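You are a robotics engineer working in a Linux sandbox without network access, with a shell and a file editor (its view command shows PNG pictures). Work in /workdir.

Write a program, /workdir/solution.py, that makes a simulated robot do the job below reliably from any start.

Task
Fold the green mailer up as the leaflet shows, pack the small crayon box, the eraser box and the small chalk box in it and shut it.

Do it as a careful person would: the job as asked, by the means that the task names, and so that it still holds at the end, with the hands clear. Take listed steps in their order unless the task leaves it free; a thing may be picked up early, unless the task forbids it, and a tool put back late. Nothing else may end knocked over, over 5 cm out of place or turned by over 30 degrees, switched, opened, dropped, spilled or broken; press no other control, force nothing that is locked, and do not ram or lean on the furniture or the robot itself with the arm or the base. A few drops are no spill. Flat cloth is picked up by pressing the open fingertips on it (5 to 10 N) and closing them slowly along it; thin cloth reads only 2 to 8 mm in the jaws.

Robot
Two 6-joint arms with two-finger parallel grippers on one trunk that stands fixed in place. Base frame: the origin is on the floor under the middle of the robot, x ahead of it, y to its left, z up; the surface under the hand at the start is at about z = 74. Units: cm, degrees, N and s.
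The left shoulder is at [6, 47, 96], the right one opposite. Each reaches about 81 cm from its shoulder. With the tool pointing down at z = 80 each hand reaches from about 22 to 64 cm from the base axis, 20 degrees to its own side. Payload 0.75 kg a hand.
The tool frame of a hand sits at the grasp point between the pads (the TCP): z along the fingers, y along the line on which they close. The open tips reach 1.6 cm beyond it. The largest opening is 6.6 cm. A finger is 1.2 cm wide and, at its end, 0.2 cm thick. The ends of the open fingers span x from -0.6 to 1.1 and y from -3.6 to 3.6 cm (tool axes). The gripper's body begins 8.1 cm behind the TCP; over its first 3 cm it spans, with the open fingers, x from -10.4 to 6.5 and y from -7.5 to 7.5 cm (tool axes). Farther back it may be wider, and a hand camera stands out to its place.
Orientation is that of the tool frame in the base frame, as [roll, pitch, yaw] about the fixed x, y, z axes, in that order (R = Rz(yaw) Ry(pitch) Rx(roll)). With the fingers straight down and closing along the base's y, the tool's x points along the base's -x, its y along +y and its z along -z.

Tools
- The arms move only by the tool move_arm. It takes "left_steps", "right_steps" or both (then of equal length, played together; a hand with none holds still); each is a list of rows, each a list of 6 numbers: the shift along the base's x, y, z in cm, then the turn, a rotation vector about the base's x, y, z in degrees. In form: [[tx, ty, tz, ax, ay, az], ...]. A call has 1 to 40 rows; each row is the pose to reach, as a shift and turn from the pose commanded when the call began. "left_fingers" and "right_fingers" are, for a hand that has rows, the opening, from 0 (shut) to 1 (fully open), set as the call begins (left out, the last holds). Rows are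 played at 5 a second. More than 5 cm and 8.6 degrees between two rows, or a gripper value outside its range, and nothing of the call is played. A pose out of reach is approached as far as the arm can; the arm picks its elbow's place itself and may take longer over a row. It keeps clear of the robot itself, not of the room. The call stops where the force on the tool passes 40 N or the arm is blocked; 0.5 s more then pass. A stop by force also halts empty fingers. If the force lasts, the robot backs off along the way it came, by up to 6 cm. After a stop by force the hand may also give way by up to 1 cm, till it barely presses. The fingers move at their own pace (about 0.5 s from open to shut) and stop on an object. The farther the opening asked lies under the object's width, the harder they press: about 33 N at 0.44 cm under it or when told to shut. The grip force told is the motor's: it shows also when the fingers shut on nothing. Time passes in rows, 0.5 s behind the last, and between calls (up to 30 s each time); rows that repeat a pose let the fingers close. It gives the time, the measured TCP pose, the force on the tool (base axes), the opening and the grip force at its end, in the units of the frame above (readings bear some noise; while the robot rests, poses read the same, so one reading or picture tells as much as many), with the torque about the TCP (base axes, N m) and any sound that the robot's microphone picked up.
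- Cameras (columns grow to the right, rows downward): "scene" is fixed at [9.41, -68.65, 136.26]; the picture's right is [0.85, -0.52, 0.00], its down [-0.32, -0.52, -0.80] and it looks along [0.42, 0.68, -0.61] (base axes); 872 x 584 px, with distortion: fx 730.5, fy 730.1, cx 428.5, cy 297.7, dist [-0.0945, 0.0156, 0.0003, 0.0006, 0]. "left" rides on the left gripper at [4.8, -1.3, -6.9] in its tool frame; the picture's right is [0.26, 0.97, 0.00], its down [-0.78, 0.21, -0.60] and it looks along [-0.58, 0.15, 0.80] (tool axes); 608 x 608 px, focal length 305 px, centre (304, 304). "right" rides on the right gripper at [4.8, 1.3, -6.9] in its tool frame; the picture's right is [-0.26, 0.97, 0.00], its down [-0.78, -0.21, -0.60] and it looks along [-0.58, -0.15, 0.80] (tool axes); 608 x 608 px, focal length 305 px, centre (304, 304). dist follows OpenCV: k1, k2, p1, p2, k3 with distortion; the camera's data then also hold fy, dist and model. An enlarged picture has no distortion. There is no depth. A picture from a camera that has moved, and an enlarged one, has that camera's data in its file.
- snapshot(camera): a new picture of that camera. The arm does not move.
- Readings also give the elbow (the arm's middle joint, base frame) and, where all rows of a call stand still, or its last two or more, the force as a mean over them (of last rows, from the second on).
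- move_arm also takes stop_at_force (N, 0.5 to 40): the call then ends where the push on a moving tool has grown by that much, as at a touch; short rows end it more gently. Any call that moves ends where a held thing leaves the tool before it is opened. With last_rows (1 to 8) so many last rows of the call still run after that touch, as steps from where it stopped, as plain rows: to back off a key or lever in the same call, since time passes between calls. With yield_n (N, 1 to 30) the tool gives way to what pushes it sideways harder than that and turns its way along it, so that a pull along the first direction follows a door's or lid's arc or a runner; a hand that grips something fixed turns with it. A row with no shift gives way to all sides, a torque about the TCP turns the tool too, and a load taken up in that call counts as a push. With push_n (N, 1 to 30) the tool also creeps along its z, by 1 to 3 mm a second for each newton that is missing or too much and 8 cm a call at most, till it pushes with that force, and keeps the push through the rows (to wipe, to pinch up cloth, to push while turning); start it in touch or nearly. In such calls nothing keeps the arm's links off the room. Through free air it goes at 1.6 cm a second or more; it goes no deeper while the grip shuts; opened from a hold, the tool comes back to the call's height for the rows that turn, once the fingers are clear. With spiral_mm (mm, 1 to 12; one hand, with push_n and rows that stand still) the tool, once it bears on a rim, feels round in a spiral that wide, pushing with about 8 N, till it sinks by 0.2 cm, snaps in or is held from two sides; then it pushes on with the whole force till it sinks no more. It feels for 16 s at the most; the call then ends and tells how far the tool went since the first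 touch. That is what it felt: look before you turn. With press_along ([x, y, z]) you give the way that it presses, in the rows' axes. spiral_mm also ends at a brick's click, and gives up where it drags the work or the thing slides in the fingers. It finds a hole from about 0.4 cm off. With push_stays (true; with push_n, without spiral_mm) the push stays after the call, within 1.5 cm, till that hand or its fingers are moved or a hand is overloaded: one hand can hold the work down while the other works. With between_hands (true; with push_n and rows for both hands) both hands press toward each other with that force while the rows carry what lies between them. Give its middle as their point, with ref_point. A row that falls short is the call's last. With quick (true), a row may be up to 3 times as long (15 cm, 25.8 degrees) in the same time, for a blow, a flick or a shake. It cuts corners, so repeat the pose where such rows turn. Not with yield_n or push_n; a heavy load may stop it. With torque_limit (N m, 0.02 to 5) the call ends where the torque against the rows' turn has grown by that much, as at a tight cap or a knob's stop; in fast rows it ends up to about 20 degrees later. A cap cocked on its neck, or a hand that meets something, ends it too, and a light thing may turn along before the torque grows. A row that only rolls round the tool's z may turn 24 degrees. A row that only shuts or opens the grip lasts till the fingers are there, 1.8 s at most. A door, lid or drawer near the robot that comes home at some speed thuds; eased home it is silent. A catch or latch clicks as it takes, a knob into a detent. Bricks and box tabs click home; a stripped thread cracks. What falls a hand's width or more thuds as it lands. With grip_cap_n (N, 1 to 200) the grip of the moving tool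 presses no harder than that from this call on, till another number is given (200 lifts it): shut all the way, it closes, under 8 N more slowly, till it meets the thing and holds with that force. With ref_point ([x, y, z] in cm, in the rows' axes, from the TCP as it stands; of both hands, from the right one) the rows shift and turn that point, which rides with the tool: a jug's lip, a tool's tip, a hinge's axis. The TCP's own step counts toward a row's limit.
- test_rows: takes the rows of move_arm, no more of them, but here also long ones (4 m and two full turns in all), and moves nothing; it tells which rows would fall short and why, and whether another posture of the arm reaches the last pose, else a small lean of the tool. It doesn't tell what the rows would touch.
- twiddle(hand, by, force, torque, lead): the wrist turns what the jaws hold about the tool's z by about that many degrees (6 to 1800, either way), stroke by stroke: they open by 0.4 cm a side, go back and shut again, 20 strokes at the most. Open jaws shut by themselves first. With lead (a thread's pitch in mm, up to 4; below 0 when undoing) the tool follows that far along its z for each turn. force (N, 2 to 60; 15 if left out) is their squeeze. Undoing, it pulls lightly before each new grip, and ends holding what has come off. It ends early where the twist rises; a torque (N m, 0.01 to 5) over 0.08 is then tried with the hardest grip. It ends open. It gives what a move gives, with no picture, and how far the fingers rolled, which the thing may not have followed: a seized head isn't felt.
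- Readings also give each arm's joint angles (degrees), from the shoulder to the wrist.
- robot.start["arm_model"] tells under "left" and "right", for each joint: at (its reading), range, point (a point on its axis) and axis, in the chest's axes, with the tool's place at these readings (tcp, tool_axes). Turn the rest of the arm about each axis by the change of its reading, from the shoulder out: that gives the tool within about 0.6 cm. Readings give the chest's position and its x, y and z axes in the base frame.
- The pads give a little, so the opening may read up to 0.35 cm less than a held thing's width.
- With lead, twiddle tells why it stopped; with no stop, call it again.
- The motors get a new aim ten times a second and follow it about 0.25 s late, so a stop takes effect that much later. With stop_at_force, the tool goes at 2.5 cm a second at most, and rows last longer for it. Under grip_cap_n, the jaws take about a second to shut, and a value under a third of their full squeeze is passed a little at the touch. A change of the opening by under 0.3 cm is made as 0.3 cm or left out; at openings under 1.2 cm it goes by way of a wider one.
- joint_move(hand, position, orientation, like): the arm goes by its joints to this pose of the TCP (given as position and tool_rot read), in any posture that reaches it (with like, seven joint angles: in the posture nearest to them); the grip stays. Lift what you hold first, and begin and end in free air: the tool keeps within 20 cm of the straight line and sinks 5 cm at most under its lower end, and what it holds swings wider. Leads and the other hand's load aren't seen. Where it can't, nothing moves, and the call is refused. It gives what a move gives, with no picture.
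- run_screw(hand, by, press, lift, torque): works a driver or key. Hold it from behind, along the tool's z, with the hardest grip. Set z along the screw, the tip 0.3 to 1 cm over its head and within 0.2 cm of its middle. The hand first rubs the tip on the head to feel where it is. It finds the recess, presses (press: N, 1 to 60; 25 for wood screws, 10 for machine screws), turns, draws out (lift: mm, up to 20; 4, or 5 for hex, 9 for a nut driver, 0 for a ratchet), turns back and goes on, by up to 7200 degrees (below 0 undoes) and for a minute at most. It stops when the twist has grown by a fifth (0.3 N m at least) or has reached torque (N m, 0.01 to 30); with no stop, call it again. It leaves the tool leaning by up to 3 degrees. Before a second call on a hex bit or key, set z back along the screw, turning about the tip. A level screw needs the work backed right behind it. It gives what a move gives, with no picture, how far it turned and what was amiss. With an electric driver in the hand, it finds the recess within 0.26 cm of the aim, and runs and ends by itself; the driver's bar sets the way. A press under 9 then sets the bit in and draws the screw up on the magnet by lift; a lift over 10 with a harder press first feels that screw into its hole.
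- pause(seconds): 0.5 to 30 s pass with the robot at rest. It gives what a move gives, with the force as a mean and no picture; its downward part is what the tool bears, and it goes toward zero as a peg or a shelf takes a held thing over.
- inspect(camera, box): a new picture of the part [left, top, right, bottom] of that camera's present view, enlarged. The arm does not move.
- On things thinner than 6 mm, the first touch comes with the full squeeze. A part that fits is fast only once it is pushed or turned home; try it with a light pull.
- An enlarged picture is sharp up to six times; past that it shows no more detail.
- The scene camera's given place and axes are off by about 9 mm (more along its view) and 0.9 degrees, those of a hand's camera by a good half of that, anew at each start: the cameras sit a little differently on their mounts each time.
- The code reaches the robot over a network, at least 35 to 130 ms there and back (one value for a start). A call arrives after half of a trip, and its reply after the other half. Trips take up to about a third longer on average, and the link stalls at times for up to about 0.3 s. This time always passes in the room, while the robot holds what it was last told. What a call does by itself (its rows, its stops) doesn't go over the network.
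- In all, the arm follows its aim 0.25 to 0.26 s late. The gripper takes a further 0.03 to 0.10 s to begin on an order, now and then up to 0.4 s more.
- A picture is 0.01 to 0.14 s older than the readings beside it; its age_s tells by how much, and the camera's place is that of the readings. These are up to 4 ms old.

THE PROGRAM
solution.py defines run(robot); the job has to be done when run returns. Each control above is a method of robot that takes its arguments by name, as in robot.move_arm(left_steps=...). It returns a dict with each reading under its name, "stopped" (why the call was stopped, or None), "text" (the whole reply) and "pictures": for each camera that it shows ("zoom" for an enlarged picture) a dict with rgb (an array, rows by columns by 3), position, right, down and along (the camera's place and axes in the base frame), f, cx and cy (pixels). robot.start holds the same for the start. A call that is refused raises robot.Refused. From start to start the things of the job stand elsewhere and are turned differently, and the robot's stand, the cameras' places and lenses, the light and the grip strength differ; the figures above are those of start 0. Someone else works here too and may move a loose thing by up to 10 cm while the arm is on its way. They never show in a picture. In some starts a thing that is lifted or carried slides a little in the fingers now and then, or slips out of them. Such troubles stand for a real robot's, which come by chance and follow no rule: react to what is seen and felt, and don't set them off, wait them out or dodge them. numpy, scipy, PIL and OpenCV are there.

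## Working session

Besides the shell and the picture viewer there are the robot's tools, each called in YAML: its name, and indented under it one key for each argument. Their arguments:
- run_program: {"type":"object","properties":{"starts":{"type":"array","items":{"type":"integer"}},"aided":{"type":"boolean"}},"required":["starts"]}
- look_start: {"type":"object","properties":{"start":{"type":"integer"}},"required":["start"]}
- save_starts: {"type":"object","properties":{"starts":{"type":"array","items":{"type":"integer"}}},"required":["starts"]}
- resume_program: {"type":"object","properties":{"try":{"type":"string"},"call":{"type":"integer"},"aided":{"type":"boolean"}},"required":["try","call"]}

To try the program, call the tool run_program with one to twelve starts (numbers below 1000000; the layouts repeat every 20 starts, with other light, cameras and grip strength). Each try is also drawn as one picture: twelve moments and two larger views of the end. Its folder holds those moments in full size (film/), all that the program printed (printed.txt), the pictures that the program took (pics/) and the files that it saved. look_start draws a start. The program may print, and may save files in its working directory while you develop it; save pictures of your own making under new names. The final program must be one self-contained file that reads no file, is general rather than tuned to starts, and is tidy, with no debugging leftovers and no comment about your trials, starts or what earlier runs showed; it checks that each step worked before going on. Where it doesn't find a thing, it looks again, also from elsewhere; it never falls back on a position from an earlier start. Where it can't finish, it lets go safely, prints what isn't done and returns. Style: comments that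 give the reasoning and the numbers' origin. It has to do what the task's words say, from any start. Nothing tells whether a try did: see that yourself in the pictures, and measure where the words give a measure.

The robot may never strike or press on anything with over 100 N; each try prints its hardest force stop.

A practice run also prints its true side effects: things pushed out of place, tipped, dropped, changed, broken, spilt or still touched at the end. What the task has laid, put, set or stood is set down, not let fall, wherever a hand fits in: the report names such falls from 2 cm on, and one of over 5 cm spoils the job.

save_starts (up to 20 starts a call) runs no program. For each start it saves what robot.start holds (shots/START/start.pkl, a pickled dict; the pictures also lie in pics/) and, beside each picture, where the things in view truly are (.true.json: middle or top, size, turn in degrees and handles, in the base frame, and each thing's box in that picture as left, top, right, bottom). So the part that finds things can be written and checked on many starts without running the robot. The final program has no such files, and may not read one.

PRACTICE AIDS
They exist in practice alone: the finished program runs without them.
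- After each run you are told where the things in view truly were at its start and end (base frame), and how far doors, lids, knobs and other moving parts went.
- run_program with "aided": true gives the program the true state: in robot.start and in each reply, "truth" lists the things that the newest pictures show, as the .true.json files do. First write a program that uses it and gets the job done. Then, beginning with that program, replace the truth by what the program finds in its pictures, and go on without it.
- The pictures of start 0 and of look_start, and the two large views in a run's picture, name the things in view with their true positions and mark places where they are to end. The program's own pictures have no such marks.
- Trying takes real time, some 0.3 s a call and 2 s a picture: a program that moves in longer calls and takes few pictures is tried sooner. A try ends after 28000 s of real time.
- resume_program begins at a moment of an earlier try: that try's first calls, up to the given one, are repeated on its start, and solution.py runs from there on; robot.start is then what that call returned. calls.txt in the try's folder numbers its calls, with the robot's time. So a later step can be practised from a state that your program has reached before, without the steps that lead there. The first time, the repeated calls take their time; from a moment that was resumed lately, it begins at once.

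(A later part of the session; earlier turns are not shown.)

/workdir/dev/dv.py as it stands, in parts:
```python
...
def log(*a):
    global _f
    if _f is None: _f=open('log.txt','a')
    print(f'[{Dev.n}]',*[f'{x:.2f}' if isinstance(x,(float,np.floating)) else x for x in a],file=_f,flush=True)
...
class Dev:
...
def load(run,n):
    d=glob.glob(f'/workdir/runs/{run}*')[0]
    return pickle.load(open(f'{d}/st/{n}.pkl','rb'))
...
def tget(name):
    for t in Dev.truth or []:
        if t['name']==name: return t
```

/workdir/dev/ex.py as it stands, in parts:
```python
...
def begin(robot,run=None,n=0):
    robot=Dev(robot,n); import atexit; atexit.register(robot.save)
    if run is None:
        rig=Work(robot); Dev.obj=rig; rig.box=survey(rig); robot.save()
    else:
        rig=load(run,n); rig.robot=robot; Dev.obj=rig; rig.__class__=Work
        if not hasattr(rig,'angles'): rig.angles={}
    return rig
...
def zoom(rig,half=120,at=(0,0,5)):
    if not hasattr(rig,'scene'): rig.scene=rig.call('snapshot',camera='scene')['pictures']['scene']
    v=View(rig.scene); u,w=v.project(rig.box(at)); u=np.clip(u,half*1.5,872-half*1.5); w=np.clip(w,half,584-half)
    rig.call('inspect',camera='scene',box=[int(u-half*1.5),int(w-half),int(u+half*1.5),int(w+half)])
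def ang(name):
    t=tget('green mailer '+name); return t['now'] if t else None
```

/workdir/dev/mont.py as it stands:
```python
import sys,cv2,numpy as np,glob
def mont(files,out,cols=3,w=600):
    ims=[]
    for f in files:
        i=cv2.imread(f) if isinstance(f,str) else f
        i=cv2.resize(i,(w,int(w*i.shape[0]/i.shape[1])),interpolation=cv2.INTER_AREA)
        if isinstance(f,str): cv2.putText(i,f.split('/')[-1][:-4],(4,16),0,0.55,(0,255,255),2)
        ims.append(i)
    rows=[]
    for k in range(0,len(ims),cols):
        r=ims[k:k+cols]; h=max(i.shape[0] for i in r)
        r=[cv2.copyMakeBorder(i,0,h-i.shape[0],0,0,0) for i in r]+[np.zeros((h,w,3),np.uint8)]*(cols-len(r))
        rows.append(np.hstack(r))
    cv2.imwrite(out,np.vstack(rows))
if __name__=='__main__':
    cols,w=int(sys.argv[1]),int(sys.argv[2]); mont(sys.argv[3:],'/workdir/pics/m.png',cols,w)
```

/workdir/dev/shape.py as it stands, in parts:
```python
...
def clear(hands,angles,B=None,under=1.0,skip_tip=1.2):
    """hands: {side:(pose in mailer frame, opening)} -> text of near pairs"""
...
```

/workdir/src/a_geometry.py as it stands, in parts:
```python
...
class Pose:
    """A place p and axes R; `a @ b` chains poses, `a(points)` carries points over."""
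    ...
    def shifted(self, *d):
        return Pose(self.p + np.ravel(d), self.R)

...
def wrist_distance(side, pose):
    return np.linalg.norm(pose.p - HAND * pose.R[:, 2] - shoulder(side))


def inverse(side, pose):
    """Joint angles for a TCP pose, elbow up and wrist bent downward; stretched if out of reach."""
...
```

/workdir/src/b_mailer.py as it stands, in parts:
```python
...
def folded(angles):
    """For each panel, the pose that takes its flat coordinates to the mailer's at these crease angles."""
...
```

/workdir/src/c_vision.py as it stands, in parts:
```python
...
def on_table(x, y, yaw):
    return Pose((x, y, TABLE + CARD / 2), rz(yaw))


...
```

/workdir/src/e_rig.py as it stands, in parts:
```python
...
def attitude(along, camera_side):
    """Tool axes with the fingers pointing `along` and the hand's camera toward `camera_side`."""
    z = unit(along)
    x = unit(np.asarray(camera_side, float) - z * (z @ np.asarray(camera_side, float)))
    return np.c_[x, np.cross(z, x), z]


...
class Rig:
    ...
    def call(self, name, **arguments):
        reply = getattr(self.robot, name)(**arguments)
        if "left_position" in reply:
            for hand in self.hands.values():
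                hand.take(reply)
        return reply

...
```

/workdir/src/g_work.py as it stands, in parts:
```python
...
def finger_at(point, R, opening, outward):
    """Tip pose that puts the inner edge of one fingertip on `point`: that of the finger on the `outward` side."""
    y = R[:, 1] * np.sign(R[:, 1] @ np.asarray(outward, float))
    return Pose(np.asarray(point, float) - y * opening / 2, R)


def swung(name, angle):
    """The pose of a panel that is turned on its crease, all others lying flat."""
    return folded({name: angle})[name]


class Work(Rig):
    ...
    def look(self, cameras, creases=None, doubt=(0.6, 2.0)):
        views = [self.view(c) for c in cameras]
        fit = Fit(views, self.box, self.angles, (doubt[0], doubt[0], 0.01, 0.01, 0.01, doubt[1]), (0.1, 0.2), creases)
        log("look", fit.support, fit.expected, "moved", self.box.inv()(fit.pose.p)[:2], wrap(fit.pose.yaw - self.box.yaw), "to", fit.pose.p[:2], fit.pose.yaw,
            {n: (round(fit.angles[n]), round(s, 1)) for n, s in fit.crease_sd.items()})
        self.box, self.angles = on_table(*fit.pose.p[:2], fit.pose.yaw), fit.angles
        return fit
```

View /workdir/pics/m.png

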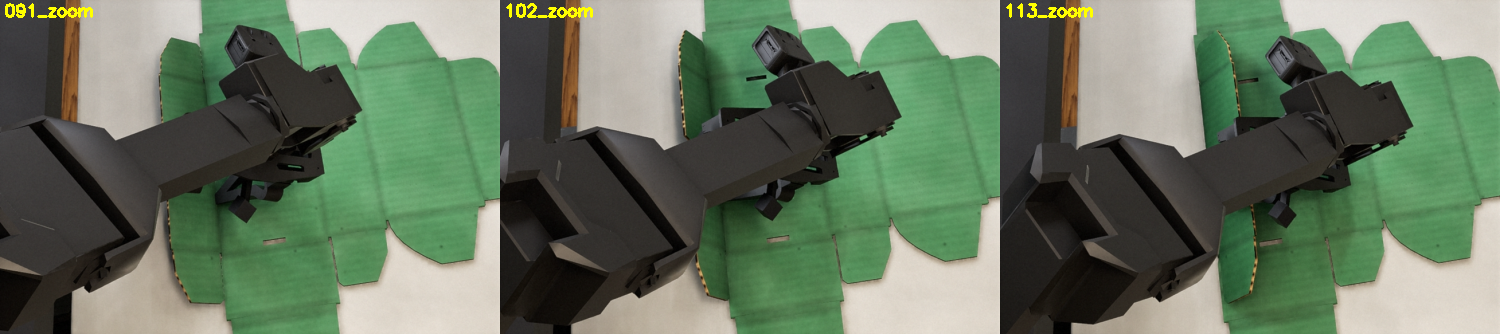

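```bash
cd /workdir; cat dev/vw.py; cat > /tmp/e1.py <<'E'
from shape import *
from g_work import *
def earfork(a,e,psi,x=10.8,r=2.2,flip=False):
    P=folded({'back':a,'earBR':e})['earBR']
    u=vec(cos(psi),sin(psi),0); v=vec(sin(psi),-cos(psi),0)
    return P@Pose((x,5.15+r,0),attitude(-u,-v if flip else v))
for B in (on_table(37.4,-15,-88),on_table(32,-15,-90),on_table(32,-15,-105),on_table(32,-8,-90)):
    print(B.p,B.yaw)
    for flip in (False,True):
      for a,e,psi,x,r in ((0,45,30,10.8,2.2),(30,35,30,10.8,2.2),(60,15,30,10.8,2.2),(90,0,30,10.8,2.2),(120,0,30,10.8,2.2),(140,-40,30,10.8,2.2),(65,0,62,12,3),(100,0,62,12,3),(138,0,62,12,3)):
        T=earfork(a,e,psi,x,r,flip); tool=B@T@NOMINAL_TIP.inv()
        print('  ',flip,a,e,psi,inverse('right',tool).round(),round(wrist_distance('right',tool)),clear({'right':(T,0.3)},{'front':85,'back':a,'earBR':e},B,skip_tip=3).replace('r.',''))
E
dev/py /tmp/e1.py | sed 's/  */ /g; s/f[+-]1-earBR:[-0-9.]*//g' | cut -c1-200
```

```text
import sys; sys.path.insert(0,'/workdir/dev')
from dv import *
from f_survey import *
import json
def loadview(path):
    path=path[:-4] if path.endswith('.png') else path
    j=json.load(open(path+'.json')); j['rgb']=cv2.imread(path+'.png')[...,::-1].copy(); return View(j)
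def overlay(view,pose,angles,k=1,col=(0,0,255),img=None):
    if img is None: img=cv2.resize(view.rgb[...,::-1].copy(),None,fx=k,fy=k,interpolation=cv2.INTER_CUBIC)
    poses={n:pose@p for n,p in folded(angles).items()}
    S=edge_samples(0.2); P=np.zeros((len(S),3))
    for i,n in enumerate(NAMES):
        m=S[:,0]==i; P[m]=poses[n](np.c_[S[m,1:3],np.zeros(m.sum())])
    vis=(ray_hits(poses,view.pose.p,P-view.pose.p).min(1)>0.99)&view.shows(P)
    for u,v in view.project(P[vis]): cv2.circle(img,(int(round((u+.5)*k-.5)),int(round((v+.5)*k-.5))),1 if k>1 else 0,col,-1)
    return img
[ 37.4 -15. 74.14] -88.0
 False 0 45 30 [ 10. 56. 73. 43. 86. -22.] 52   rail-table:0.7
 False 30 35 30 [ 9. 42. 98. 55. 62. -59.] 44  
 False 60 15 30 [ 5. 42. 107. 71. 62. -110.] 41  
 False 90 0 30 [ 4. 42. 112. 78. 62. -150.] 39  
 False 120 0 30 [ 5. 41. 126. 102. 61. 161.] 33   rail-table:0.7 cam-table:0.3 r REACH d33 q[102. 61. 161.]
 False 140 -40 30 [ 12. 32. 117. 67. 45. 164.] 37   r REACH d37 q[ 67. 45. 164.]
 False 65 0 62 [ 13. 43. 87. 34. 72. -90.] 48 f-1-wingR:0.6 c-1-wingR:0.8 f+1-wingR:0.6 c+1-wingR:0.8 rail-wingR:0.6 d405-tuck:0.0
 False 100 0 62 [ 17. 25. 121. 57. 30. -127.] 35 f-1-wingR:0.6 c-1-wingR:0.8 f+1-wingR:0.6 c+1-wingR:0.8 rail-wingR:0.6 d405-tuck:0.0
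 False 138 0 62 [ 25. 30. 145. 167. 49. 114.] 24 f-1-wingR:0.6 c-1-wingR:0.8 f+1-earFR:0.5 f+1-wingR:0.6 c+1-earFR:0.4 c+1-wingR:0.8 rail-wingR:0.6 rail-table:1.3 d405-tuck:0.0 r REACH d24 q[167. 49. 
 True 0 45 30 [ 10. 55. 75. 43. 85. 157.] 51   rail-table:1.0
 True 30 35 30 [ 9. 42. 100. 55. 62. 119.] 43  
 True 60 15 30 [ 5. 43. 108. 71. 62. 69.] 40   d405-table:-0.1
 True 90 0 30 [ 4. 43. 112. 78. 62. 29.] 39   d405-table:-1.5
 True 120 0 30 [ 4. 42. 125. 102. 61. -19.] 33  c-1-table:1.3  rail-table:0.1 d405-table:-2.4
 True 140 -40 30 [ 11. 32. 116. 67. 45. -15.] 37  
 True 65 0 62 [12. 43. 87. 34. 72. 89.] 48 f-1-wingR:0.8 c-1-wingR:0.9 f+1-wingR:0.8 c+1-wingR:0.9 cam-wingR:0.1
 True 100 0 62 [ 16. 25. 121. 57. 30. 52.] 35 f-1-wingR:0.8 c-1-wingR:0.9 f+1-wingR:0.8 c+1-wingR:0.9 cam-wingR:0.1
 True 138 0 62 [ 23. 31. 145. 165. 49. -66.] 24 f-1-earFR:0.8 f-1-wingR:0.8 c-1-earFR:0.6 c-1-wingR:0.9 f+1-wingR:0.8 c+1-wingR:0.9 rail-table:1.0 cam-wingR:0.1 r REACH d24 q[165. 49. -66.]
[ 32. -15. 74.14] -90.0
 False 0 45 30 [ 11. 48. 93. 46. 76. -28.] 46   rail-table:0.7
 False 30 35 30 [ 10. 36. 114. 62. 56. -68.] 38  
 False 60 15 30 [ 6. 37. 122. 79. 59. -120.] 34  
 False 90 0 30 [ 5. 37. 127. 85. 60. -161.] 32   r REACH d32 q[ 85. 60. -161.]
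 False 120 0 30 [ 6. 39. 139. 111. 64. 149.] 27   rail-table:0.7 cam-table:0.3
 False 140 -40 30 [ 14. 26. 131. 79. 40. 153.] 30  
 False 65 0 62 [ 14. 35. 104. 37. 64. -94.] 42 f-1-wingR:0.6 c-1-wingR:0.8 f+1-wingR:0.6 c+1-wingR:0.8 rail-wingR:0.6 d405-tuck:0.0
 False 100 0 62 [ 20. 18. 134. 71. 24. -137.] 29 f-1-wingR:0.6 c-1-wingR:0.8 f+1-wingR:0.6 c+1-wingR:0.8 rail-wingR:0.6 d405-tuck:0.0
 False 138 0 62 [ 35. 30. 155. 179. 59. 113.] 19 f-1-wingR:0.6 c-1-wingR:0.8 f+1-earFR:0.5 f+1-wingR:0.6 c+1-earFR:0.4 c+1-wingR:0.8 rail-wingR:0.6 rail-table:1.3 d405-tuck:0.0 r REACH d19 q[179. 59. 
 True 0 45 30 [ 11. 47. 95. 46. 76. 151.] 45   rail-table:1.0
 True 30 35 30 [ 9. 35. 116. 62. 56. 111.] 37  
 True 60 15 30 [ 5. 37. 123. 79. 59. 58.] 34   d405-table:-0.1
 True 90 0 30 [ 4. 38. 126. 85. 60. 18.] 33   d405-table:-1.5
 True 120 0 30 [ 5. 40. 138. 110. 64. -32.] 27  c-1-table:1.3  rail-table:0.1 d405-table:-2.4
 True 140 -40 30 [ 13. 27. 130. 78. 41. -26.] 31  
 True 65 0 62 [ 13. 35. 105. 37. 63. 85.] 42 f-1-wingR:0.8 c-1-wingR:0.9 f+1-wingR:0.8 c+1-wingR:0.9 cam-wingR:0.1
 True 100 0 62 [ 19. 19. 134. 72. 24. 41.] 29 f-1-wingR:0.8 c-1-wingR:0.9 f+1-wingR:0.8 c+1-wingR:0.9 cam-wingR:0.1
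 True 138 0 62 [ 33. 31. 155. 177. 59. -67.] 19 f-1-earFR:0.8 f-1-wingR:0.8 c-1-earFR:0.6 c-1-wingR:0.9 f+1-wingR:0.8 c+1-wingR:0.9 rail-table:1.0 cam-wingR:0.1 r REACH d19 q[177. 59. -67.]
[ 32. -15. 74.14] -105.00000000000001
 False 0 45 30 [ 7. 40. 112. 57. 65. -34.] 39   rail-table:0.7
 False 30 35 30 [ 8. 29. 131. 80. 47. -77.] 31  
 False 60 15 30 [ 5. 33. 139. 101. 55. -135.] 27  
 False 90 0 30 [ 6. 34. 143. 109. 59. -177.] 25   r REACH d25 q[ 109. 59. -177.]
 False 120 0 30 [ 13. 40. 152. 138. 74. 137.] 20   rail-table:0.7 cam-table:0.3
 False 140 -40 30 [ 18. 21. 144. 108. 35. 139.] 24  
 False 65 0 62 [ 12. 28. 120. 48. 52. -94.] 35 f-1-wingR:0.6 c-1-wingR:0.8 f+1-wingR:0.6 c+1-wingR:0.8 rail-wingR:0.6 d405-tuck:0.0
 False 100 0 62 [ 26. 13. 145. 104. 15. -152.] 24 f-1-wingR:0.6 c-1-wingR:0.8 f+1-wingR:0.6 c+1-wingR:0.8 rail-wingR:0.6 d405-tuck:0.0 r REACH d24 q[ 104. 15. -152.]
 False 138 0 62 [ 56. 30. 157. -147. 60. 118.] 18 f-1-wingR:0.6 c-1-wingR:0.8 f+1-earFR:0.5 f+1-wingR:0.6 c+1-earFR:0.4 c+1-wingR:0.8 rail-wingR:0.6 rail-table:1.3 rail-platform:0.7 d405-tuck:0.0 wris
 True 0 45 30 [ 7. 39. 113. 57. 64. 146.] 38   rail-table:1.0
 True 30 35 30 [ 8. 29. 132. 81. 47. 101.] 30  
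 True 60 15 30 [ 5. 34. 139. 102. 55. 43.] 26   d405-table:-0.1
 True 90 0 30 [ 5. 36. 142. 109. 59. 2.] 25   d405-table:-1.5
 True 120 0 30 [ 12. 42. 152. 137. 74. -44.] 21  c-1-table:1.3  rail-table:0.1 d405-table:-2.4
 True 140 -40 30 [ 16. 22. 143. 107. 35. -41.] 25  
 True 65 0 62 [ 11. 28. 121. 48. 52. 85.] 35 f-1-wingR:0.8 c-1-wingR:0.9 f+1-wingR:0.8 c+1-wingR:0.9 cam-wingR:0.1
 True 100 0 62 [ 25. 13. 145. 106. 16. 24.] 24 f-1-wingR:0.8 c-1-wingR:0.9 f+1-wingR:0.8 c+1-wingR:0.9 cam-wingR:0.1 r REACH d24 q[106. 16. 24.]
 True 138 0 62 [ 55. 31. 157. -149. 61. -62.] 18 f-1-earFR:0.8 f-1-wingR:0.8 c-1-earFR:0.6 c-1-wingR:0.9 f+1-wingR:0.8 c+1-wingR:0.9 rail-table:1.0 rail-platform:0.7 cam-wingR:0.1 wrist-platform:0.2
[32. -8. 74.14] -90.0
 False 0 45 30 [ 19. 50. 87. 50. 74. -22.] 48   rail-table:0.7
 False 30 35 30 [ 20. 37. 110. 67. 53. -62.] 39  
 False 60 15 30 [ 17. 38. 119. 88. 55. -117.] 36  
 False 90 0 30 [ 17. 38. 124. 96. 56. -159.] 34  
 False 120 0 30 [ 21. 39. 136. 125. 61. 151.] 28   rail-table:0.7 cam-table:0.3
 False 140 -40 30 [ 26. 28. 126. 85. 36. 160.] 33  
 False 65 0 62 [ 23. 38. 98. 41. 62. -86.] 44 f-1-wingR:0.6 c-1-wingR:0.8 f+1-wingR:0.6 c+1-wingR:0.8 rail-wingR:0.6 d405-tuck:0.0
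 False 100 0 62 [ 32. 21. 127. 68. 20. -123.] 32 f-1-wingR:0.6 c-1-wingR:0.8 f+1-wingR:0.6 c+1-wingR:0.8 rail-wingR:0.6 d405-tuck:0.0
 False 138 0 62 [ 50. 30. 146. -165. 50. 112.] 24 f-1-wingR:0.6 c-1-wingR:0.8 f+1-earFR:0.5 f+1-wingR:0.6 c+1-earFR:0.4 c+1-wingR:0.8 rail-wingR:0.6 rail-table:1.3 d405-tuck:0.0 r REACH d24 q[-165. 50
 True 0 45 30 [ 19. 49. 89. 51. 74. 157.] 47   rail-table:1.0
 True 30 35 30 [ 20. 37. 112. 68. 52. 117.] 39  
 True 60 15 30 [ 17. 38. 120. 88. 55. 61.] 35   d405-table:-0.1
 True 90 0 30 [ 17. 39. 124. 96. 57. 20.] 34   d405-table:-1.5
 True 120 0 30 [ 20. 40. 135. 125. 62. -29.] 29  c-1-table:1.3  rail-table:0.1 d405-table:-2.4
 True 140 -40 30 [ 25. 29. 125. 84. 36. -20.] 33  
 True 65 0 62 [22. 38. 99. 41. 62. 93.] 44 f-1-wingR:0.8 c-1-wingR:0.9 f+1-wingR:0.8 c+1-wingR:0.9 cam-wingR:0.1
 True 100 0 62 [ 31. 22. 128. 70. 20. 54.] 32 f-1-wingR:0.8 c-1-wingR:0.9 f+1-wingR:0.8 c+1-wingR:0.9 cam-wingR:0.1
 True 138 0 62 [ 48. 30. 146. -167. 50. -68.] 23 f-1-earFR:0.8 f-1-wingR:0.8 c-1-earFR:0.6 c-1-wingR:0.9 f+1-wingR:0.8 c+1-wingR:0.9 rail-table:1.0 cam-wingR:0.1 r REACH d23 q[-167. 50. -68.]
```

```bash
cd /workdir; cat >> dev/ex.py <<'E'
TN={'front':'front wall','back':'back wall','lid':'lid','tuck':'tuck flap'}
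for _e,_s in (('L','left'),('R','right')): TN.update({'earF'+_e:_s+' front ear','earB'+_e:_s+' back ear','outer'+_e:_s+' outer wall','top'+_e:_s+' wall top','inner'+_e:_s+' inner wall','wing'+_e:_s+' lid wing'})
def tangs(rig):
    for k,n in TN.items():
        a=ang(n)
        if a is not None: rig.angles[k]=a
def sync(rig,off=(0.3,-0.35)):
    tangs(rig); t=tget('green mailer')
    if t: rig.box=on_table(t['centre'][0]+off[0],t['centre'][1]+off[1],t['yaw'])
def R_(rig,tag,sides='r'):
    ss=[s for s in ('left','right') if s[0] in sides]
    s=' | '.join(f"{k[0]} e{(rig.box.R.T@(rig.hands[k].tip.p-rig.hands[k].aim.p)).round(1)} t{rig.hands[k].tip.gap(rig.hands[k].aim)[1]:.0f} F{(rig.box.R.T@rig.hands[k].force).round(0)} w{rig.hands[k].opening} g{Dev.last[k+'_gripper_force']:.0f}" for k in ss)
    a=' '.join(f"{k}={ang(n):.0f}" for k,n in TN.items() if ang(n) is not None and abs(ang(n))>1.4)
    t=tget('green mailer'); log(tag,s,(*t['centre'],t['yaw'],t['tilt']) if t else None,a)
E
python3 - <<'E'
import json,glob
n=set()
for f in glob.glob('/workdir/shots/*/pics/*.true.json'):
    t=json.load(open(f))
    for x in (t if isinstance(t,list) else t['things']): n.add(x['name'])
print(sorted(n))
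E
cat > solution.py <<'E'
import sys; sys.path.insert(0,'/workdir/dev')
from ex import *
def run(robot):
    rig=begin(robot,'027',85)
    inner=vec(4,-5.0,CARD/2)
    def pinch(t,w,dep):
        return finger_at(inner,rx(2-t)@CAM_RIGHT,w,(0,1,0)).shifted(0,0,-dep)
    def fork(a,r=2.8): return swung('front',a)@Pose((4,-5.15-r,0),rx(90)@CAM_RIGHT)
    rig.go({'right':pinch(35,0.3,1.0)},fingers={'right':0},rest=4); R_(rig,'shut')
    rig.go({'right':pinch(5,0.3,0.8)}); R_(rig,'up')
    rig.go({'right':fork(80,0.3)},fingers={'right':1.6},rest=2); R_(rig,'loose')
    rig.go({'right':fork(80)},free=True)
    rig.go({'right':fork(80)},fingers={'right':0},grip_cap_n=200,rest=3); R_(rig,'grip')
    for hold,top in ((5,142),(30,142),(10,150)):
        rig.go({'right':fork(top)}); R_(rig,f'{top}')
        rig.call('pause',seconds=hold); R_(rig,'held')
        rig.go({'right':fork(105)}); R_(rig,'105')
        rig.go({'right':[fork(105),fork(80)]},fingers={'right':2.5},step=1.5); R_(rig,'open')
        rig.call('pause',seconds=20); R_(rig,'later')
        if top<150: rig.go({'right':fork(80)},fingers={'right':0},rest=3)
    rig.go({'right':fork(85,12)},free=True)
    rig.go({'right':Pose((12.3,3,9),CAM_FRONT)},fingers={'right':6.0},free=True)
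    tangs(rig); rig.look(['right'],{'front':10},doubt=(1,3)); R_(rig,'look')
E
```

```text
['eraser box', 'green mailer', 'green mailer back wall', 'green mailer front wall', 'green mailer inside', 'green mailer left back ear', 'green mailer left front ear', 'green mailer left inner wall', 'green mailer left lid wing', 'green mailer left outer wall', 'green mailer left wall top', 'green mailer lid', 'green mailer right back ear', 'green mailer right front ear', 'green mailer right inner wall', 'green mailer right lid wing', 'green mailer right outer wall', 'green mailer right wall top', 'green mailer tuck flap', 'small chalk box', 'small crayon box', 'supply tray']
```

resume_program:
  try: "runs/027_start2"
  call: 85
  aided: true

```text
start 2: the program ran to its end; ended at 335 s after 25 calls; force stops 0; side effects: none; picture: runs/028_start2/film.png
truly, at the start (base frame, cm): green mailer middle [34.3, -12.4, 74.1], turned -92.0 degrees; small crayon box middle [48.3, 23.2, 75.2], turned -99.0 degrees; green mailer inside top [34.7, -12.4, 74.3], turned -92.0 degrees; eraser box middle [39.9, 25.0, 75.2], turned -99.0 degrees; small chalk box middle [32.1, 26.8, 75.2], turned -99.0 degrees; green mailer left front ear middle [26.8, -0.9, 74.1], turned to -0.0 degrees (shut 90.0, open 0.0); green mailer front wall middle [26.3, -12.2, 74.1], turned to 0.0 degrees (shut 90.0, open 0.0); green mailer left outer wall middle [34.7, -0.1, 74.1], turned to -0.0 degrees (shut 90.0, open 0.0); green mailer left wall top middle [34.8, 3.1, 74.1], turned to -0.0 degrees (shut 90.0, open 0.0); green mailer left inner wall middle [34.9, 6.2, 74.1], turned to -0.0 degrees (shut 90.0, open 0.0); green mailer left back ear middle [42.6, -1.4, 74.1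], turned to 0.0 degrees (shut 90.0, open 0.0); green mailer back wall middle [42.4, -12.6, 74.1], turned to -0.0 degrees (shut 90.0, open 0.0); green mailer right front ear middle [26.1, -23.4, 74.1], turned to -0.0 degrees (shut 90.0, open 0.0); green mailer right outer wall middle [34.0, -24.6, 74.1], turned to -0.0 degrees (shut 90.0, open 0.0); supply tray middle [39.9, 25.0, 74.5], turned -102.0 degrees; green mailer right wall top middle [33.9, -27.9, 74.1], turned to -0.0 degrees (shut 90.0, open 0.0)
truly, at the end (base frame, cm): green mailer middle [37.5, -15.0, 74.1], turned -88.0 degrees; small crayon box middle [48.3, 23.2, 75.2], turned -99.0 degrees; green mailer inside top [37.9, -15.0, 74.3], turned -88.0 degrees; eraser box middle [39.9, 25.0, 75.2], turned -99.0 degrees; small chalk box middle [32.1, 26.8, 75.2], turned -99.0 degrees; green mailer right outer wall middle [38.0, -27.2, 74.2], turned to 0.0 degrees (shut 90.0, open 0.0); green mailer right wall top middle [38.1, -30.5, 74.2], turned to 0.1 degrees (shut 90.0, open 0.0); green mailer right back ear middle [45.8, -25.9, 74.2], turned to 0.2 degrees (shut 90.0, open 0.0); green mailer right front ear middle [32.4, -26.4, 76.9], turned to -4.8 degrees (shut 90.0, open 0.0); green mailer right inner wall middle [38.2, -33.6, 74.2], turned to -0.0 degrees (shut 90.0, open 0.0); green mailer left front ear middle [31.5, -4.0, 76.9], turned to -4.8 degrees (shut 90.0, open 0.0); green mailer left inner wall middle [36.7, 3.6, 74.2], turned to -0.0 degrees (shut 90.0, open 0.0); green mailer left wall top middle [36.8, 0.5, 74.2], turned to 0.0 degrees (shut 90.0, open 0.0); green mailer right lid wing middle [53.8, -24.7, 74.2], turned to 0.1 degrees (shut 90.0, open 0.0); green mailer front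 wall middle [32.1, -15.2, 77.0], turned to 85.9 degrees (shut 90.0, open 0.0); green mailer back wall middle [45.5, -14.7, 74.1], turned to -0.0 degrees (shut 90.0, open 0.0)
truly, parts that move: green mailer left front ear turns from 90 (shut) to 0 (open) degrees: -0 at the start, -16.8 to -0 on the way, -4.8 at the end; green mailer front wall turns from 90 (shut) to 0 (open) degrees: 0 at the start, 0 to 144.1 on the way, 85.9 at the end; green mailer left outer wall turns from 90 (shut) to 0 (open) degrees: -0 at the start, -0 to 0.3 on the way, 0.1 at the end; green mailer left wall top turns from 90 (shut) to 0 (open) degrees: -0 at the start, -0.1 to -0 on the way, 0 at the end; green mailer left inner wall turns from 90 (shut) to 0 (open) degrees: -0 at the start, -0 to -0 on the way, -0 at the end; green mailer left back ear turns from 90 (shut) to 0 (open) degrees: 0 at the start, 0 to 0.2 on the way, 0.2 at the end; green mailer back wall turns from 90 (shut) to 0 (open) degrees: -0 at the start, -0 to 1.1 on the way, -0 at the end; green mailer right front ear turns from 90 (shut) to 0 (open) degrees: -0 at the start, -16.8 to -0 on the way, -4.8 at the end
```

```bash
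cd /workdir; dev/lg
```

```text
028_start2
[86] shut r e[-0.5 0.2 0.9] t1 F[2. -4. 14.] w0.32 g8 (37.4, -14.7, 74.1, -88.0, 0) front=116
[87] up r e[-0.5 0.2 0.6] t1 F[-2. 1. 7.] w0.27 g6 (37.4, -14.7, 74.1, -88.0, 0) front=91
[88] loose r e[-0.1 -0. -0.1] t0 F[-3. 3. -2.] w1.57 g0 (37.8, -14.9, 74.2, -87.0, 0) front=63
[90] grip r e[-0.1 -0. 0.3] t0 F[-2. 1. -1.] w0.18 g34 (37.4, -15.0, 74.2, -88.0, 0) front=80
[91] 142 r e[-0.2 0.2 0.3] t1 F[3. -5. 5.] w0.2 g33 (37.4, -15.0, 74.1, -88.0, 0) front=138 earFL=-4 earFR=-4
[92] held r e[-0.2 0.3 0.3] t1 F[2. -4. 5.] w0.2 g33 (37.4, -15.0, 74.1, -88.0, 0) front=139 earFL=-7 earFR=-7
[93] 105 r e[-0.1 0.2 0.3] t1 F[-3. 4. 3.] w0.18 g33 (37.4, -15.0, 74.1, -88.0, 0) front=105
[94] open r e[-0.1 0.1 0.1] t0 F[-2. 3. -2.] w2.48 g0 (37.8, -15.0, 74.2, -87.0, 0) front=81
[95] later r e[-0. -0. 0.1] t0 F[-2. 2. -1.] w2.48 g0 (37.8, -15.0, 74.2, -87.0, 0) front=81
[97] 142 r e[-0.1 0.1 0.3] t1 F[3. -6. 4.] w0.2 g33 (37.3, -15.0, 74.2, -87.0, 0) front=139 earFL=-4 earFR=-4
[98] held r e[-0.1 0.2 0.2] t1 F[1. -4. 4.] w0.2 g33 (37.4, -15.0, 74.2, -87.0, 0) front=140 earFL=-7 earFR=-7
[99] 105 r e[-0.1 0.2 0.2] t1 F[-2. 4. 0.] w0.18 g33 (37.4, -15.0, 74.1, -88.0, 0) front=105
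[100] open r e[-0. 0.1 -0.] t0 F[-3. 4. -2.] w2.48 g0 (37.6, -15.0, 74.1, -87.0, 0) front=83
[101] later r e[-0. -0. 0.1] t0 F[-2. 2. -2.] w2.48 g0 (37.6, -15.0, 74.1, -87.0, 0) front=83
[103] 150 r e[-0.2 0. 0.5] t1 F[4. -8. 9.] w0.27 g33 (37.5, -14.9, 74.2, -87.0, 1) front=142 earFL=-9 earFR=-9
[104] held r e[-0.2 0.2 0.4] t1 F[3. -6. 8.] w0.22 g33 (37.5, -14.9, 74.3, -88.0, 1) front=144 earFL=-17 earFR=-17
[105] 105 r e[-0. 0.1 0.1] t1 F[-2. 4. -1.] w0.18 g33 (37.4, -15.0, 74.2, -88.0, 0) front=105 earFL=-5 earFR=-5
[106] open r e[0. 0.1 -0.] t0 F[-3. 3. -1.] w2.48 g0 (37.5, -15.0, 74.1, -88.0, 0) front=86 earFL=-5 earFR=-5
[107] later r e[0. -0.1 0.] t0 F[-2. 2. -2.] w2.48 g0 (37.5, -15.0, 74.1, -88.0, 0) front=86 earFL=-5 earFR=-5
[110] look 139 163 moved [-0.15 0.17] 0.32 to [37.83 -15.14] -87.66 {'front': (86, np.float64(10.0))}
[110] look r e[0. 0. 0.] t0 F[0. -2. 1.] w5.98 g0 (37.5, -15.0, 74.1, -88.0, 0) front=86 earFL=-5 earFR=-5
```

```bash
cd /workdir; cat > solution.py <<'E'
import sys; sys.path.insert(0,'/workdir/dev')
from ex import *
def run(robot):
    rig=begin(robot,'028',110)
    inner=vec(8.2,7.6,CARD/2)
    def pinch(t,w,dep):
        return finger_at(inner,ry(2-t)@CAM_FRONT,w,(-1,0,0)).shifted(0,0,-dep)
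    dep=0.9
    rig.go({'right':pinch(0,6.0,-0.8)},free=True)
    rig.go({'right':pinch(0,6.0,dep)},step=1)
    rig.go({'right':pinch(0,5.5,dep)},fingers={'right':0},grip_cap_n=7,rest=5); R_(rig,'shut')
    w=rig.hands['right'].opening
    rig.go({'right':pinch(48,w,dep)}); R_(rig,'48')
    rig.call('pause',seconds=5)
    rig.go({'right':pinch(28,w,dep)}); R_(rig,'28')
    rig.go({'right':pinch(28,6.4,dep)},fingers={'right':6.4},rest=2); R_(rig,'open')
    rig.go({'right':[pinch(28,6.4,-1.5),Pose((12,7.6,8),CAM_FRONT)]},free=True)
    tangs(rig); rig.look(['right'],{'earBR':10})
    def earfork(a,e,psi=48,x=11.2,r=3.2):
        P=folded({'back':a,'earBR':e})['earBR']
        u=vec(cos(psi),sin(psi),0); v=vec(sin(psi),-cos(psi),0)
        return P@Pose((x,5.15+r,0),attitude(-u,-v))
    F=earfork(0,55)
    n=folded({'earBR':55})['earBR'].R[:,2]
    over=F.shifted(-0.7*n)
    rig.go({'right':(over@Pose((0,0,-6)))},fingers={'right':3.6},free=True); R_(rig,'pre'); zoom(rig,at=(8,5,4))
    rig.go({'right':over},step=1.5,free=True); R_(rig,'at')
    rig.go({'right':F},fingers={'right':0},grip_cap_n=200,rest=4); R_(rig,'grip'); zoom(rig,at=(8,5,4))
    for a,e in ((15,45),(30,35),(50,20),(70,5),(90,0),(110,0),(125,-5),(138,-10)):
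        rig.go({'right':earfork(a,e)}); R_(rig,f'{a} {e}')
    zoom(rig,at=(4,0,4))
    rig.call('pause',seconds=10); R_(rig,'held')
    rig.go({'right':earfork(100,0)}); R_(rig,'100')
    rig.go({'right':[earfork(100,0),earfork(80,0)]},fingers={'right':2.5},step=1.5); R_(rig,'open')
    rig.go({'right':earfork(80,0)@Pose((0,0,-7))},free=True); R_(rig,'out'); zoom(rig,at=(4,0,4))
E
```

```text
(no output)
```

resume_program:
  try: "runs/028_start2"
  call: 110
  aided: true

```text
start 2: the program ran to its end; ended at 395 s after 28 calls; force stops 0; side effects: none; picture: runs/029_start2/film.png
truly, at the start (base frame, cm): green mailer middle [34.3, -12.4, 74.1], turned -92.0 degrees; small crayon box middle [48.3, 23.2, 75.2], turned -99.0 degrees; green mailer inside top [34.7, -12.4, 74.3], turned -92.0 degrees; eraser box middle [39.9, 25.0, 75.2], turned -99.0 degrees; small chalk box middle [32.1, 26.8, 75.2], turned -99.0 degrees; green mailer left front ear middle [26.8, -0.9, 74.1], turned to -0.0 degrees (shut 90.0, open 0.0); green mailer front wall middle [26.3, -12.2, 74.1], turned to 0.0 degrees (shut 90.0, open 0.0); green mailer left outer wall middle [34.7, -0.1, 74.1], turned to -0.0 degrees (shut 90.0, open 0.0); green mailer left wall top middle [34.8, 3.1, 74.1], turned to -0.0 degrees (shut 90.0, open 0.0); green mailer left inner wall middle [34.9, 6.2, 74.1], turned to -0.0 degrees (shut 90.0, open 0.0); green mailer left back ear middle [42.6, -1.4, 74.1], turned to 0.0 degrees (shut 90.0, open 0.0); green mailer back wall middle [42.4, -12.6, 74.1], turned to -0.0 degrees (shut 90.0, open 0.0); green mailer right front ear middle [26.1, -23.4, 74.1], turned to -0.0 degrees (shut 90.0, open 0.0); green mailer right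 outer wall middle [34.0, -24.6, 74.1], turned to -0.0 degrees (shut 90.0, open 0.0); supply tray middle [39.9, 25.0, 74.5], turned -102.0 degrees; green mailer right wall top middle [33.9, -27.9, 74.1], turned to -0.0 degrees (shut 90.0, open 0.0)
truly, at the end (base frame, cm): green mailer middle [37.9, -13.1, 74.2], turned -87.0 degrees; small crayon box middle [48.3, 23.2, 75.2], turned -99.0 degrees; green mailer inside top [38.3, -13.1, 74.3], turned -87.0 degrees; eraser box middle [39.9, 25.0, 75.2], turned -99.0 degrees; small chalk box middle [32.1, 26.8, 75.2], turned -99.0 degrees; green mailer right back ear middle [46.5, -23.8, 74.5], turned to 8.9 degrees (shut 90.0, open 0.0); green mailer right inner wall middle [39.1, -31.7, 74.2], turned to -0.0 degrees (shut 90.0, open 0.0); green mailer right wall top middle [38.9, -28.6, 74.2], turned to 0.1 degrees (shut 90.0, open 0.0); green mailer right outer wall middle [38.7, -25.3, 74.2], turned to 0.2 degrees (shut 90.0, open 0.0); green mailer left front ear middle [31.7, -2.2, 76.9], turned to -4.8 degrees (shut 90.0, open 0.0); green mailer right lid wing middle [54.5, -22.4, 74.2], turned to 0.2 degrees (shut 90.0, open 0.0); green mailer left wall top middle [37.0, 2.4, 74.1], turned to 0.0 degrees (shut 90.0, open 0.0); green mailer left inner wall middle [36.8, 5.5, 74.2], turned to -0.0 degrees (shut 90.0, open 0.0); green mailer right front ear middle [33.1, -24.6, 76.9], turned to -4.8 degrees (shut 90.0, open 0.0); green mailer left outer wall middle [37.2, -0.9, 74.2], turned to -0.0 degrees (shut 90.0, open 0.0); green mailer left back ear middle [45.2, -1.4, 74.2], turned to 0.2 degrees (shut 90.0, open 0.0)
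truly, parts that move: green mailer left front ear turns from 90 (shut) to 0 (open) degrees: -0 at the start, -16.8 to -0 on the way, -4.8 at the end; green mailer front wall turns from 90 (shut) to 0 (open) degrees: 0 at the start, 0 to 144.1 on the way, 85.6 at the end; green mailer left outer wall turns from 90 (shut) to 0 (open) degrees: -0 at the start, -0 to 0.2 on the way, -0 at the end; green mailer left wall top turns from 90 (shut) to 0 (open) degrees: -0 at the start, -0.1 to -0 on the way, 0 at the end; green mailer left inner wall turns from 90 (shut) to 0 (open) degrees: -0 at the start, -0 to -0 on the way, -0 at the end; green mailer left back ear turns from 90 (shut) to 0 (open) degrees: 0 at the start, 0 to 0.2 on the way, 0.2 at the end; green mailer back wall turns from 90 (shut) to 0 (open) degrees: -0 at the start, -0 to 1.1 on the way, -0 at the end; green mailer right front ear turns from 90 (shut) to 0 (open) degrees: -0 at the start, -16.8 to -0 on the way, -4.8 at the end
```

```bash
cd /workdir; dev/lg; python3 dev/mont.py 2 700 $(ls -d runs/0* | tail -1)/pics/*zoom*.png
```

```text
029_start2
[113] shut r e[-0.1 0.4 0.7] t1 F[4. -7. 13.] w5.44 g9 (37.7, -14.9, 74.2, -88.0, 0) earFL=-5 earFR=-5
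[114] 48 r e[-0.1 0.1 0.1] t0 F[4. -5. 2.] w3.04 g0 (37.8, -14.6, 74.2, -88.0, 0) front=86 earFL=-5 earFR=-5 earBR=16
[116] 28 r e[-0.2 0. -0.1] t0 F[-3. 5. -1.] w0.09 g0 (37.8, -14.6, 74.2, -88.0, 0) earFL=-5 earFR=-5 earBR=9
[117] open r e[0.2 0.7 0.8] t1 F[1. 1. 5.] w6.39 g0 (38.0, -13.1, 74.2, -86.0, 0) earFL=-5 earFR=-5
[119] look 113 136 moved [-1.76 0.5] 1.35 to [38.25 -13.36] -86.32 {'earBR': (9, np.float64(1.6))}
[120] NOTE right hand out of reach, approached as far as the arm can: row 14 (row 14: joint 2 at its end (1 is at the shoulder); short by 0.1 cm and 3.0 degrees)
[120] pre r e[0. 0. 0.] t0 F[2. -6. 1.] w3.64 g0 (37.9, -13.1, 74.2, -87.0, 0) earFL=-5 earBR=9
[122] NOTE right hand out of reach, approached as far as the arm can: row 1 (row 1: joint 2, 5 at its end (1 is at the shoulder); short by 0.3 cm and 1.0 degrees)
[122] at r e[0. 0. 0.] t0 F[-2. 5. -1.] w3.64 g0 (37.9, -13.1, 74.2, -87.0, 0) earFL=-5 earBR=9
[123] NOTE right hand out of reach, approached as far as the arm can: row 2 (row 2: joint 2, 5 at its end (1 is at the shoulder); short by 0.0 cm and 3.0 degrees)
[123] grip r e[0. 0. 0.] t0 F[-2. 5. -1.] w0.0 g22 (37.9, -13.1, 74.2, -87.0, 0) earFL=-5 earBR=9
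[125] NOTE right hand out of reach, approached as far as the arm can: row 2 (row 2: joint 2, 5 at its end (1 is at the shoulder); short by 0.4 cm and 4.0 degrees)
[125] 15 45 r e[0. 0. 0.] t0 F[0. -3. -0.] w0.0 g23 (37.9, -13.1, 74.2, -87.0, 0) earFL=-5 earBR=9
[126] 30 35 r e[0.3 0.6 1.4] t2 F[-1. 6. -2.] w0.0 g23 (37.9, -13.1, 74.2, -87.0, 0) earFL=-5 earFR=-5 earBR=9
[127] 50 20 r e[0.2 0.6 1.5] t2 F[-1. 5. -3.] w0.0 g23 (37.9, -13.1, 74.2, -87.0, 0) earFL=-5 earFR=-5 earBR=9
[128] 70 5 r e[0.1 0.7 1.5] t2 F[-0. 4. -2.] w0.0 g23 (37.9, -13.1, 74.2, -87.0, 0) earFL=-5 earFR=-5 earBR=9
[129] 90 0 r e[0.1 0.6 1.6] t2 F[-0. 4. -2.] w0.0 g23 (37.9, -13.1, 74.2, -87.0, 0) earFL=-5 earFR=-5 earBR=9
[130] 110 0 r e[0.2 0.6 1.6] t2 F[1. 4. -4.] w0.0 g23 (37.9, -13.1, 74.2, -87.0, 0) front=86 earFL=-5 earFR=-5 earBR=9
[131] 125 -5 r e[0.1 0.7 1.7] t2 F[0. 1. 2.] w0.0 g23 (37.9, -13.1, 74.2, -87.0, 0) front=86 earFL=-5 earFR=-5 earBR=9
[132] 138 -10 r e[0.1 0.7 1.7] t2 F[1. 0. 2.] w0.0 g23 (37.9, -13.1, 74.2, -87.0, 0) front=86 earFL=-5 earFR=-5 earBR=9
[134] held r e[0. 0.5 1.6] t2 F[0. 1. 1.] w0.0 g22 (37.9, -13.1, 74.2, -87.0, 0) front=86 earFL=-5 earFR=-5 earBR=9
[135] 100 r e[0.1 0.5 1.7] t2 F[0. -5. 1.] w0.0 g24 (37.9, -13.1, 74.2, -87.0, 0) earFL=-5 earFR=-5 earBR=9
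[136] open r e[0.1 0.6 1.6] t3 F[1. -4. 1.] w2.5 g0 (37.9, -13.1, 74.2, -87.0, 0) earFL=-5 earFR=-5 earBR=9
[137] out r e[0. 0. 0.] t0 F[0. -1. -2.] w2.5 g0 (37.9, -13.1, 74.2, -87.0, 0) earFL=-5 earFR=-5 earBR=9
```

View /workdir/pics/m.png

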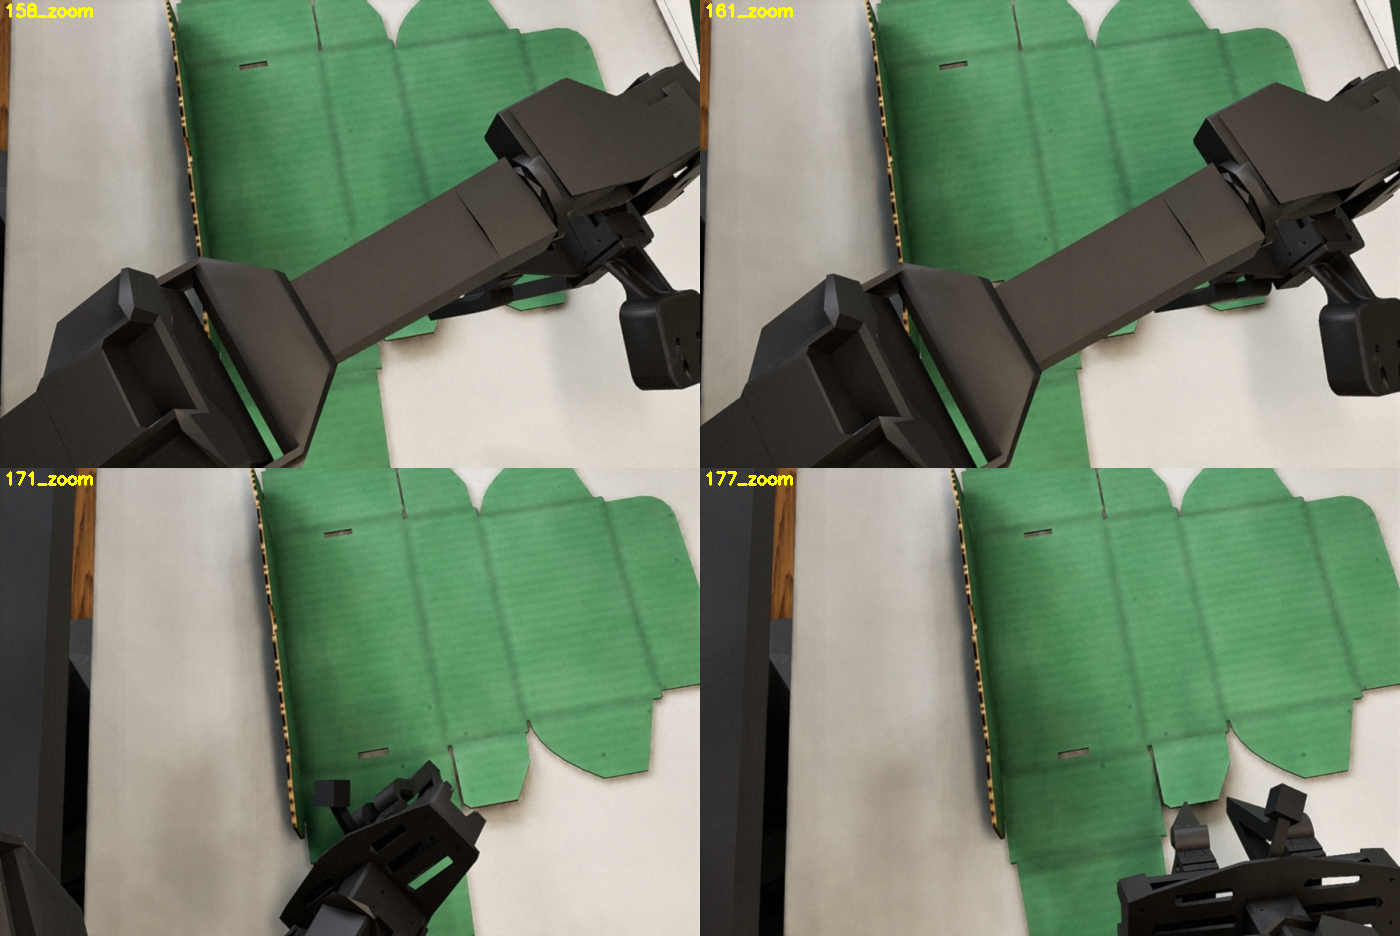

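```bash
cd /workdir; python3 - <<'E'
import pickle
s=pickle.load(open('shots/2/start.pkl','rb'))
m=s['arm_model']
for side in m:
    j=m[side]
    print(side, {k:(v if k!='joints' else '') for k,v in j.items()} if isinstance(j,dict) else '')
    for x in (j['joints'] if isinstance(j,dict) and 'joints' in j else []): print('  ',x)
E
grep -A14 -e '--- 120 ' runs/029_start2/texts.txt | cut -c1-400;  grep -A8 -e '--- 123 ' runs/029_start2/texts.txt | cut -c1-400; dev/py - <<'E'
from ex import *
for n in (120,123,125,126):
    r=load('029',n); print(n,r.hands['right'].joints)
E
```

```text
left {'at': [32.64, 9.24, 0.0, 82.68, 0.03, 89.26, 32.48], 'range': [[-175.0, 175.0], [-104.0, 70.0], [0.0, 0.0], [2.0, 178.0], [-175.0, 175.0], [-105.0, 126.0], [-175.0, 175.0]], 'point': [[6.0, 47.0, -4.8], [6.0, 47.0, 0.0], [6.0, 47.0, 0.0], [15.01, 41.23, 28.65], [31.84, 30.45, 27.98], [40.25, 25.06, 27.65], [40.07, 25.17, 17.18]], 'axis': [[0.0, 0.0, -1.0], [0.5394, 0.8421, 0.0], [0.0, 0.0, 0.0], [0.5394, 0.8421, 0.0], [-0.8416, 0.5391, 0.0335], [0.5393, 0.8421, -0.0006], [0.0177, -0.0107, 0.9998]], 'slides': [False, False, False, False, False, False, False], 'tcp': [39.91, 25.27, 7.68], 'tool_axes': [[-0.9999, 0.0019, 0.0169], [0.0021, 0.9999, 0.0106], [-0.0169, 0.0107, -0.9998]]}
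right {'at': [61.25, 22.36, 0.0, 81.27, 0.04, 77.63, 60.97], 'range': [[-175.0, 175.0], [-104.0, 70.0], [0.0, 0.0], [2.0, 178.0], [-175.0, 175.0], [-105.0, 126.0], [-175.0, 175.0]], 'point': [[6.0, -47.0, -4.8], [6.0, -47.0, 0.0], [6.0, -47.0, 0.0], [14.14, -32.17, 25.48], [23.49, -15.13, 20.77], [28.16, -6.61, 18.41], [28.05, -6.81, 7.94]], 'axis': [[0.0, 0.0, 1.0], [-0.8767, 0.4811, 0.0], [0.0, 0.0, 0.0], [-0.8767, 0.4811, 0.0], [0.4675, 0.852, -0.2357], [-0.8766, 0.4812, 0.0007], [-0.0112, -0.019, -0.9998]], 'slides': [False, False, False, False, False, False, False], 'tcp': [27.95, -6.99, -1.56], 'tool_axes': [[-0.9999, -0.0037, 0.0105], [-0.0039, 0.9998, -0.019], [-0.0105, -0.019, -0.9998]]}
--- 120 move_arm {'right_fingers': 0.5454545454545455}
clock: 357.7
left_position: [35.41, 3.64, 89.96]
left_tool_rot: [176.0, -35.0, -74.5]
left_force: [0.4, 0.0, -0.6]
left_wrist_torque: [0.03, 0.03, 0.02]
left_grip_width: 0.0
left_gripper_force: 22.6
left_joint angles: [49.1, 21.6, 0.0, 99.3, 34.4, 33.1, 128.5]
left_elbow: [16.9, 34.5, 121.69]
right_position: [49.51, -26.49, 82.36]
right_tool_rot: [-142.4, -1.1, 107.8]
right_force: [-5.8, -2.2, 1.1]
right_wrist_torque: [0.06, -0.06, 0.02]
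right_grip_width: 3.64
--- 123 move_arm {'right_fingers': 0.0, 'grip_cap_n': 200}
clock: 359.7
left_position: [35.41, 3.64, 89.96]
left_tool_rot: [176.0, -35.0, -74.5]
left_force: [-0.6, -0.4, -0.3]
left_wrist_torque: [0.01, 0.01, -0.01]
left_grip_width: 0.0
left_gripper_force: 22.8
left_joint angles: [49.1, 21.6, 0.0, 99.3, 34.4, 33.1, 128.5]
120 [ 23.45  70.39  23.84   5.15 123.07  96.63]
123 [ 22.83  70.87  21.95   6.47 123.98 101.03]
125 [ 22.31  71.91  17.76   7.43 126.38 103.34]
126 [ 12.56  50.    73.3   39.06  83.98 140.31]
```

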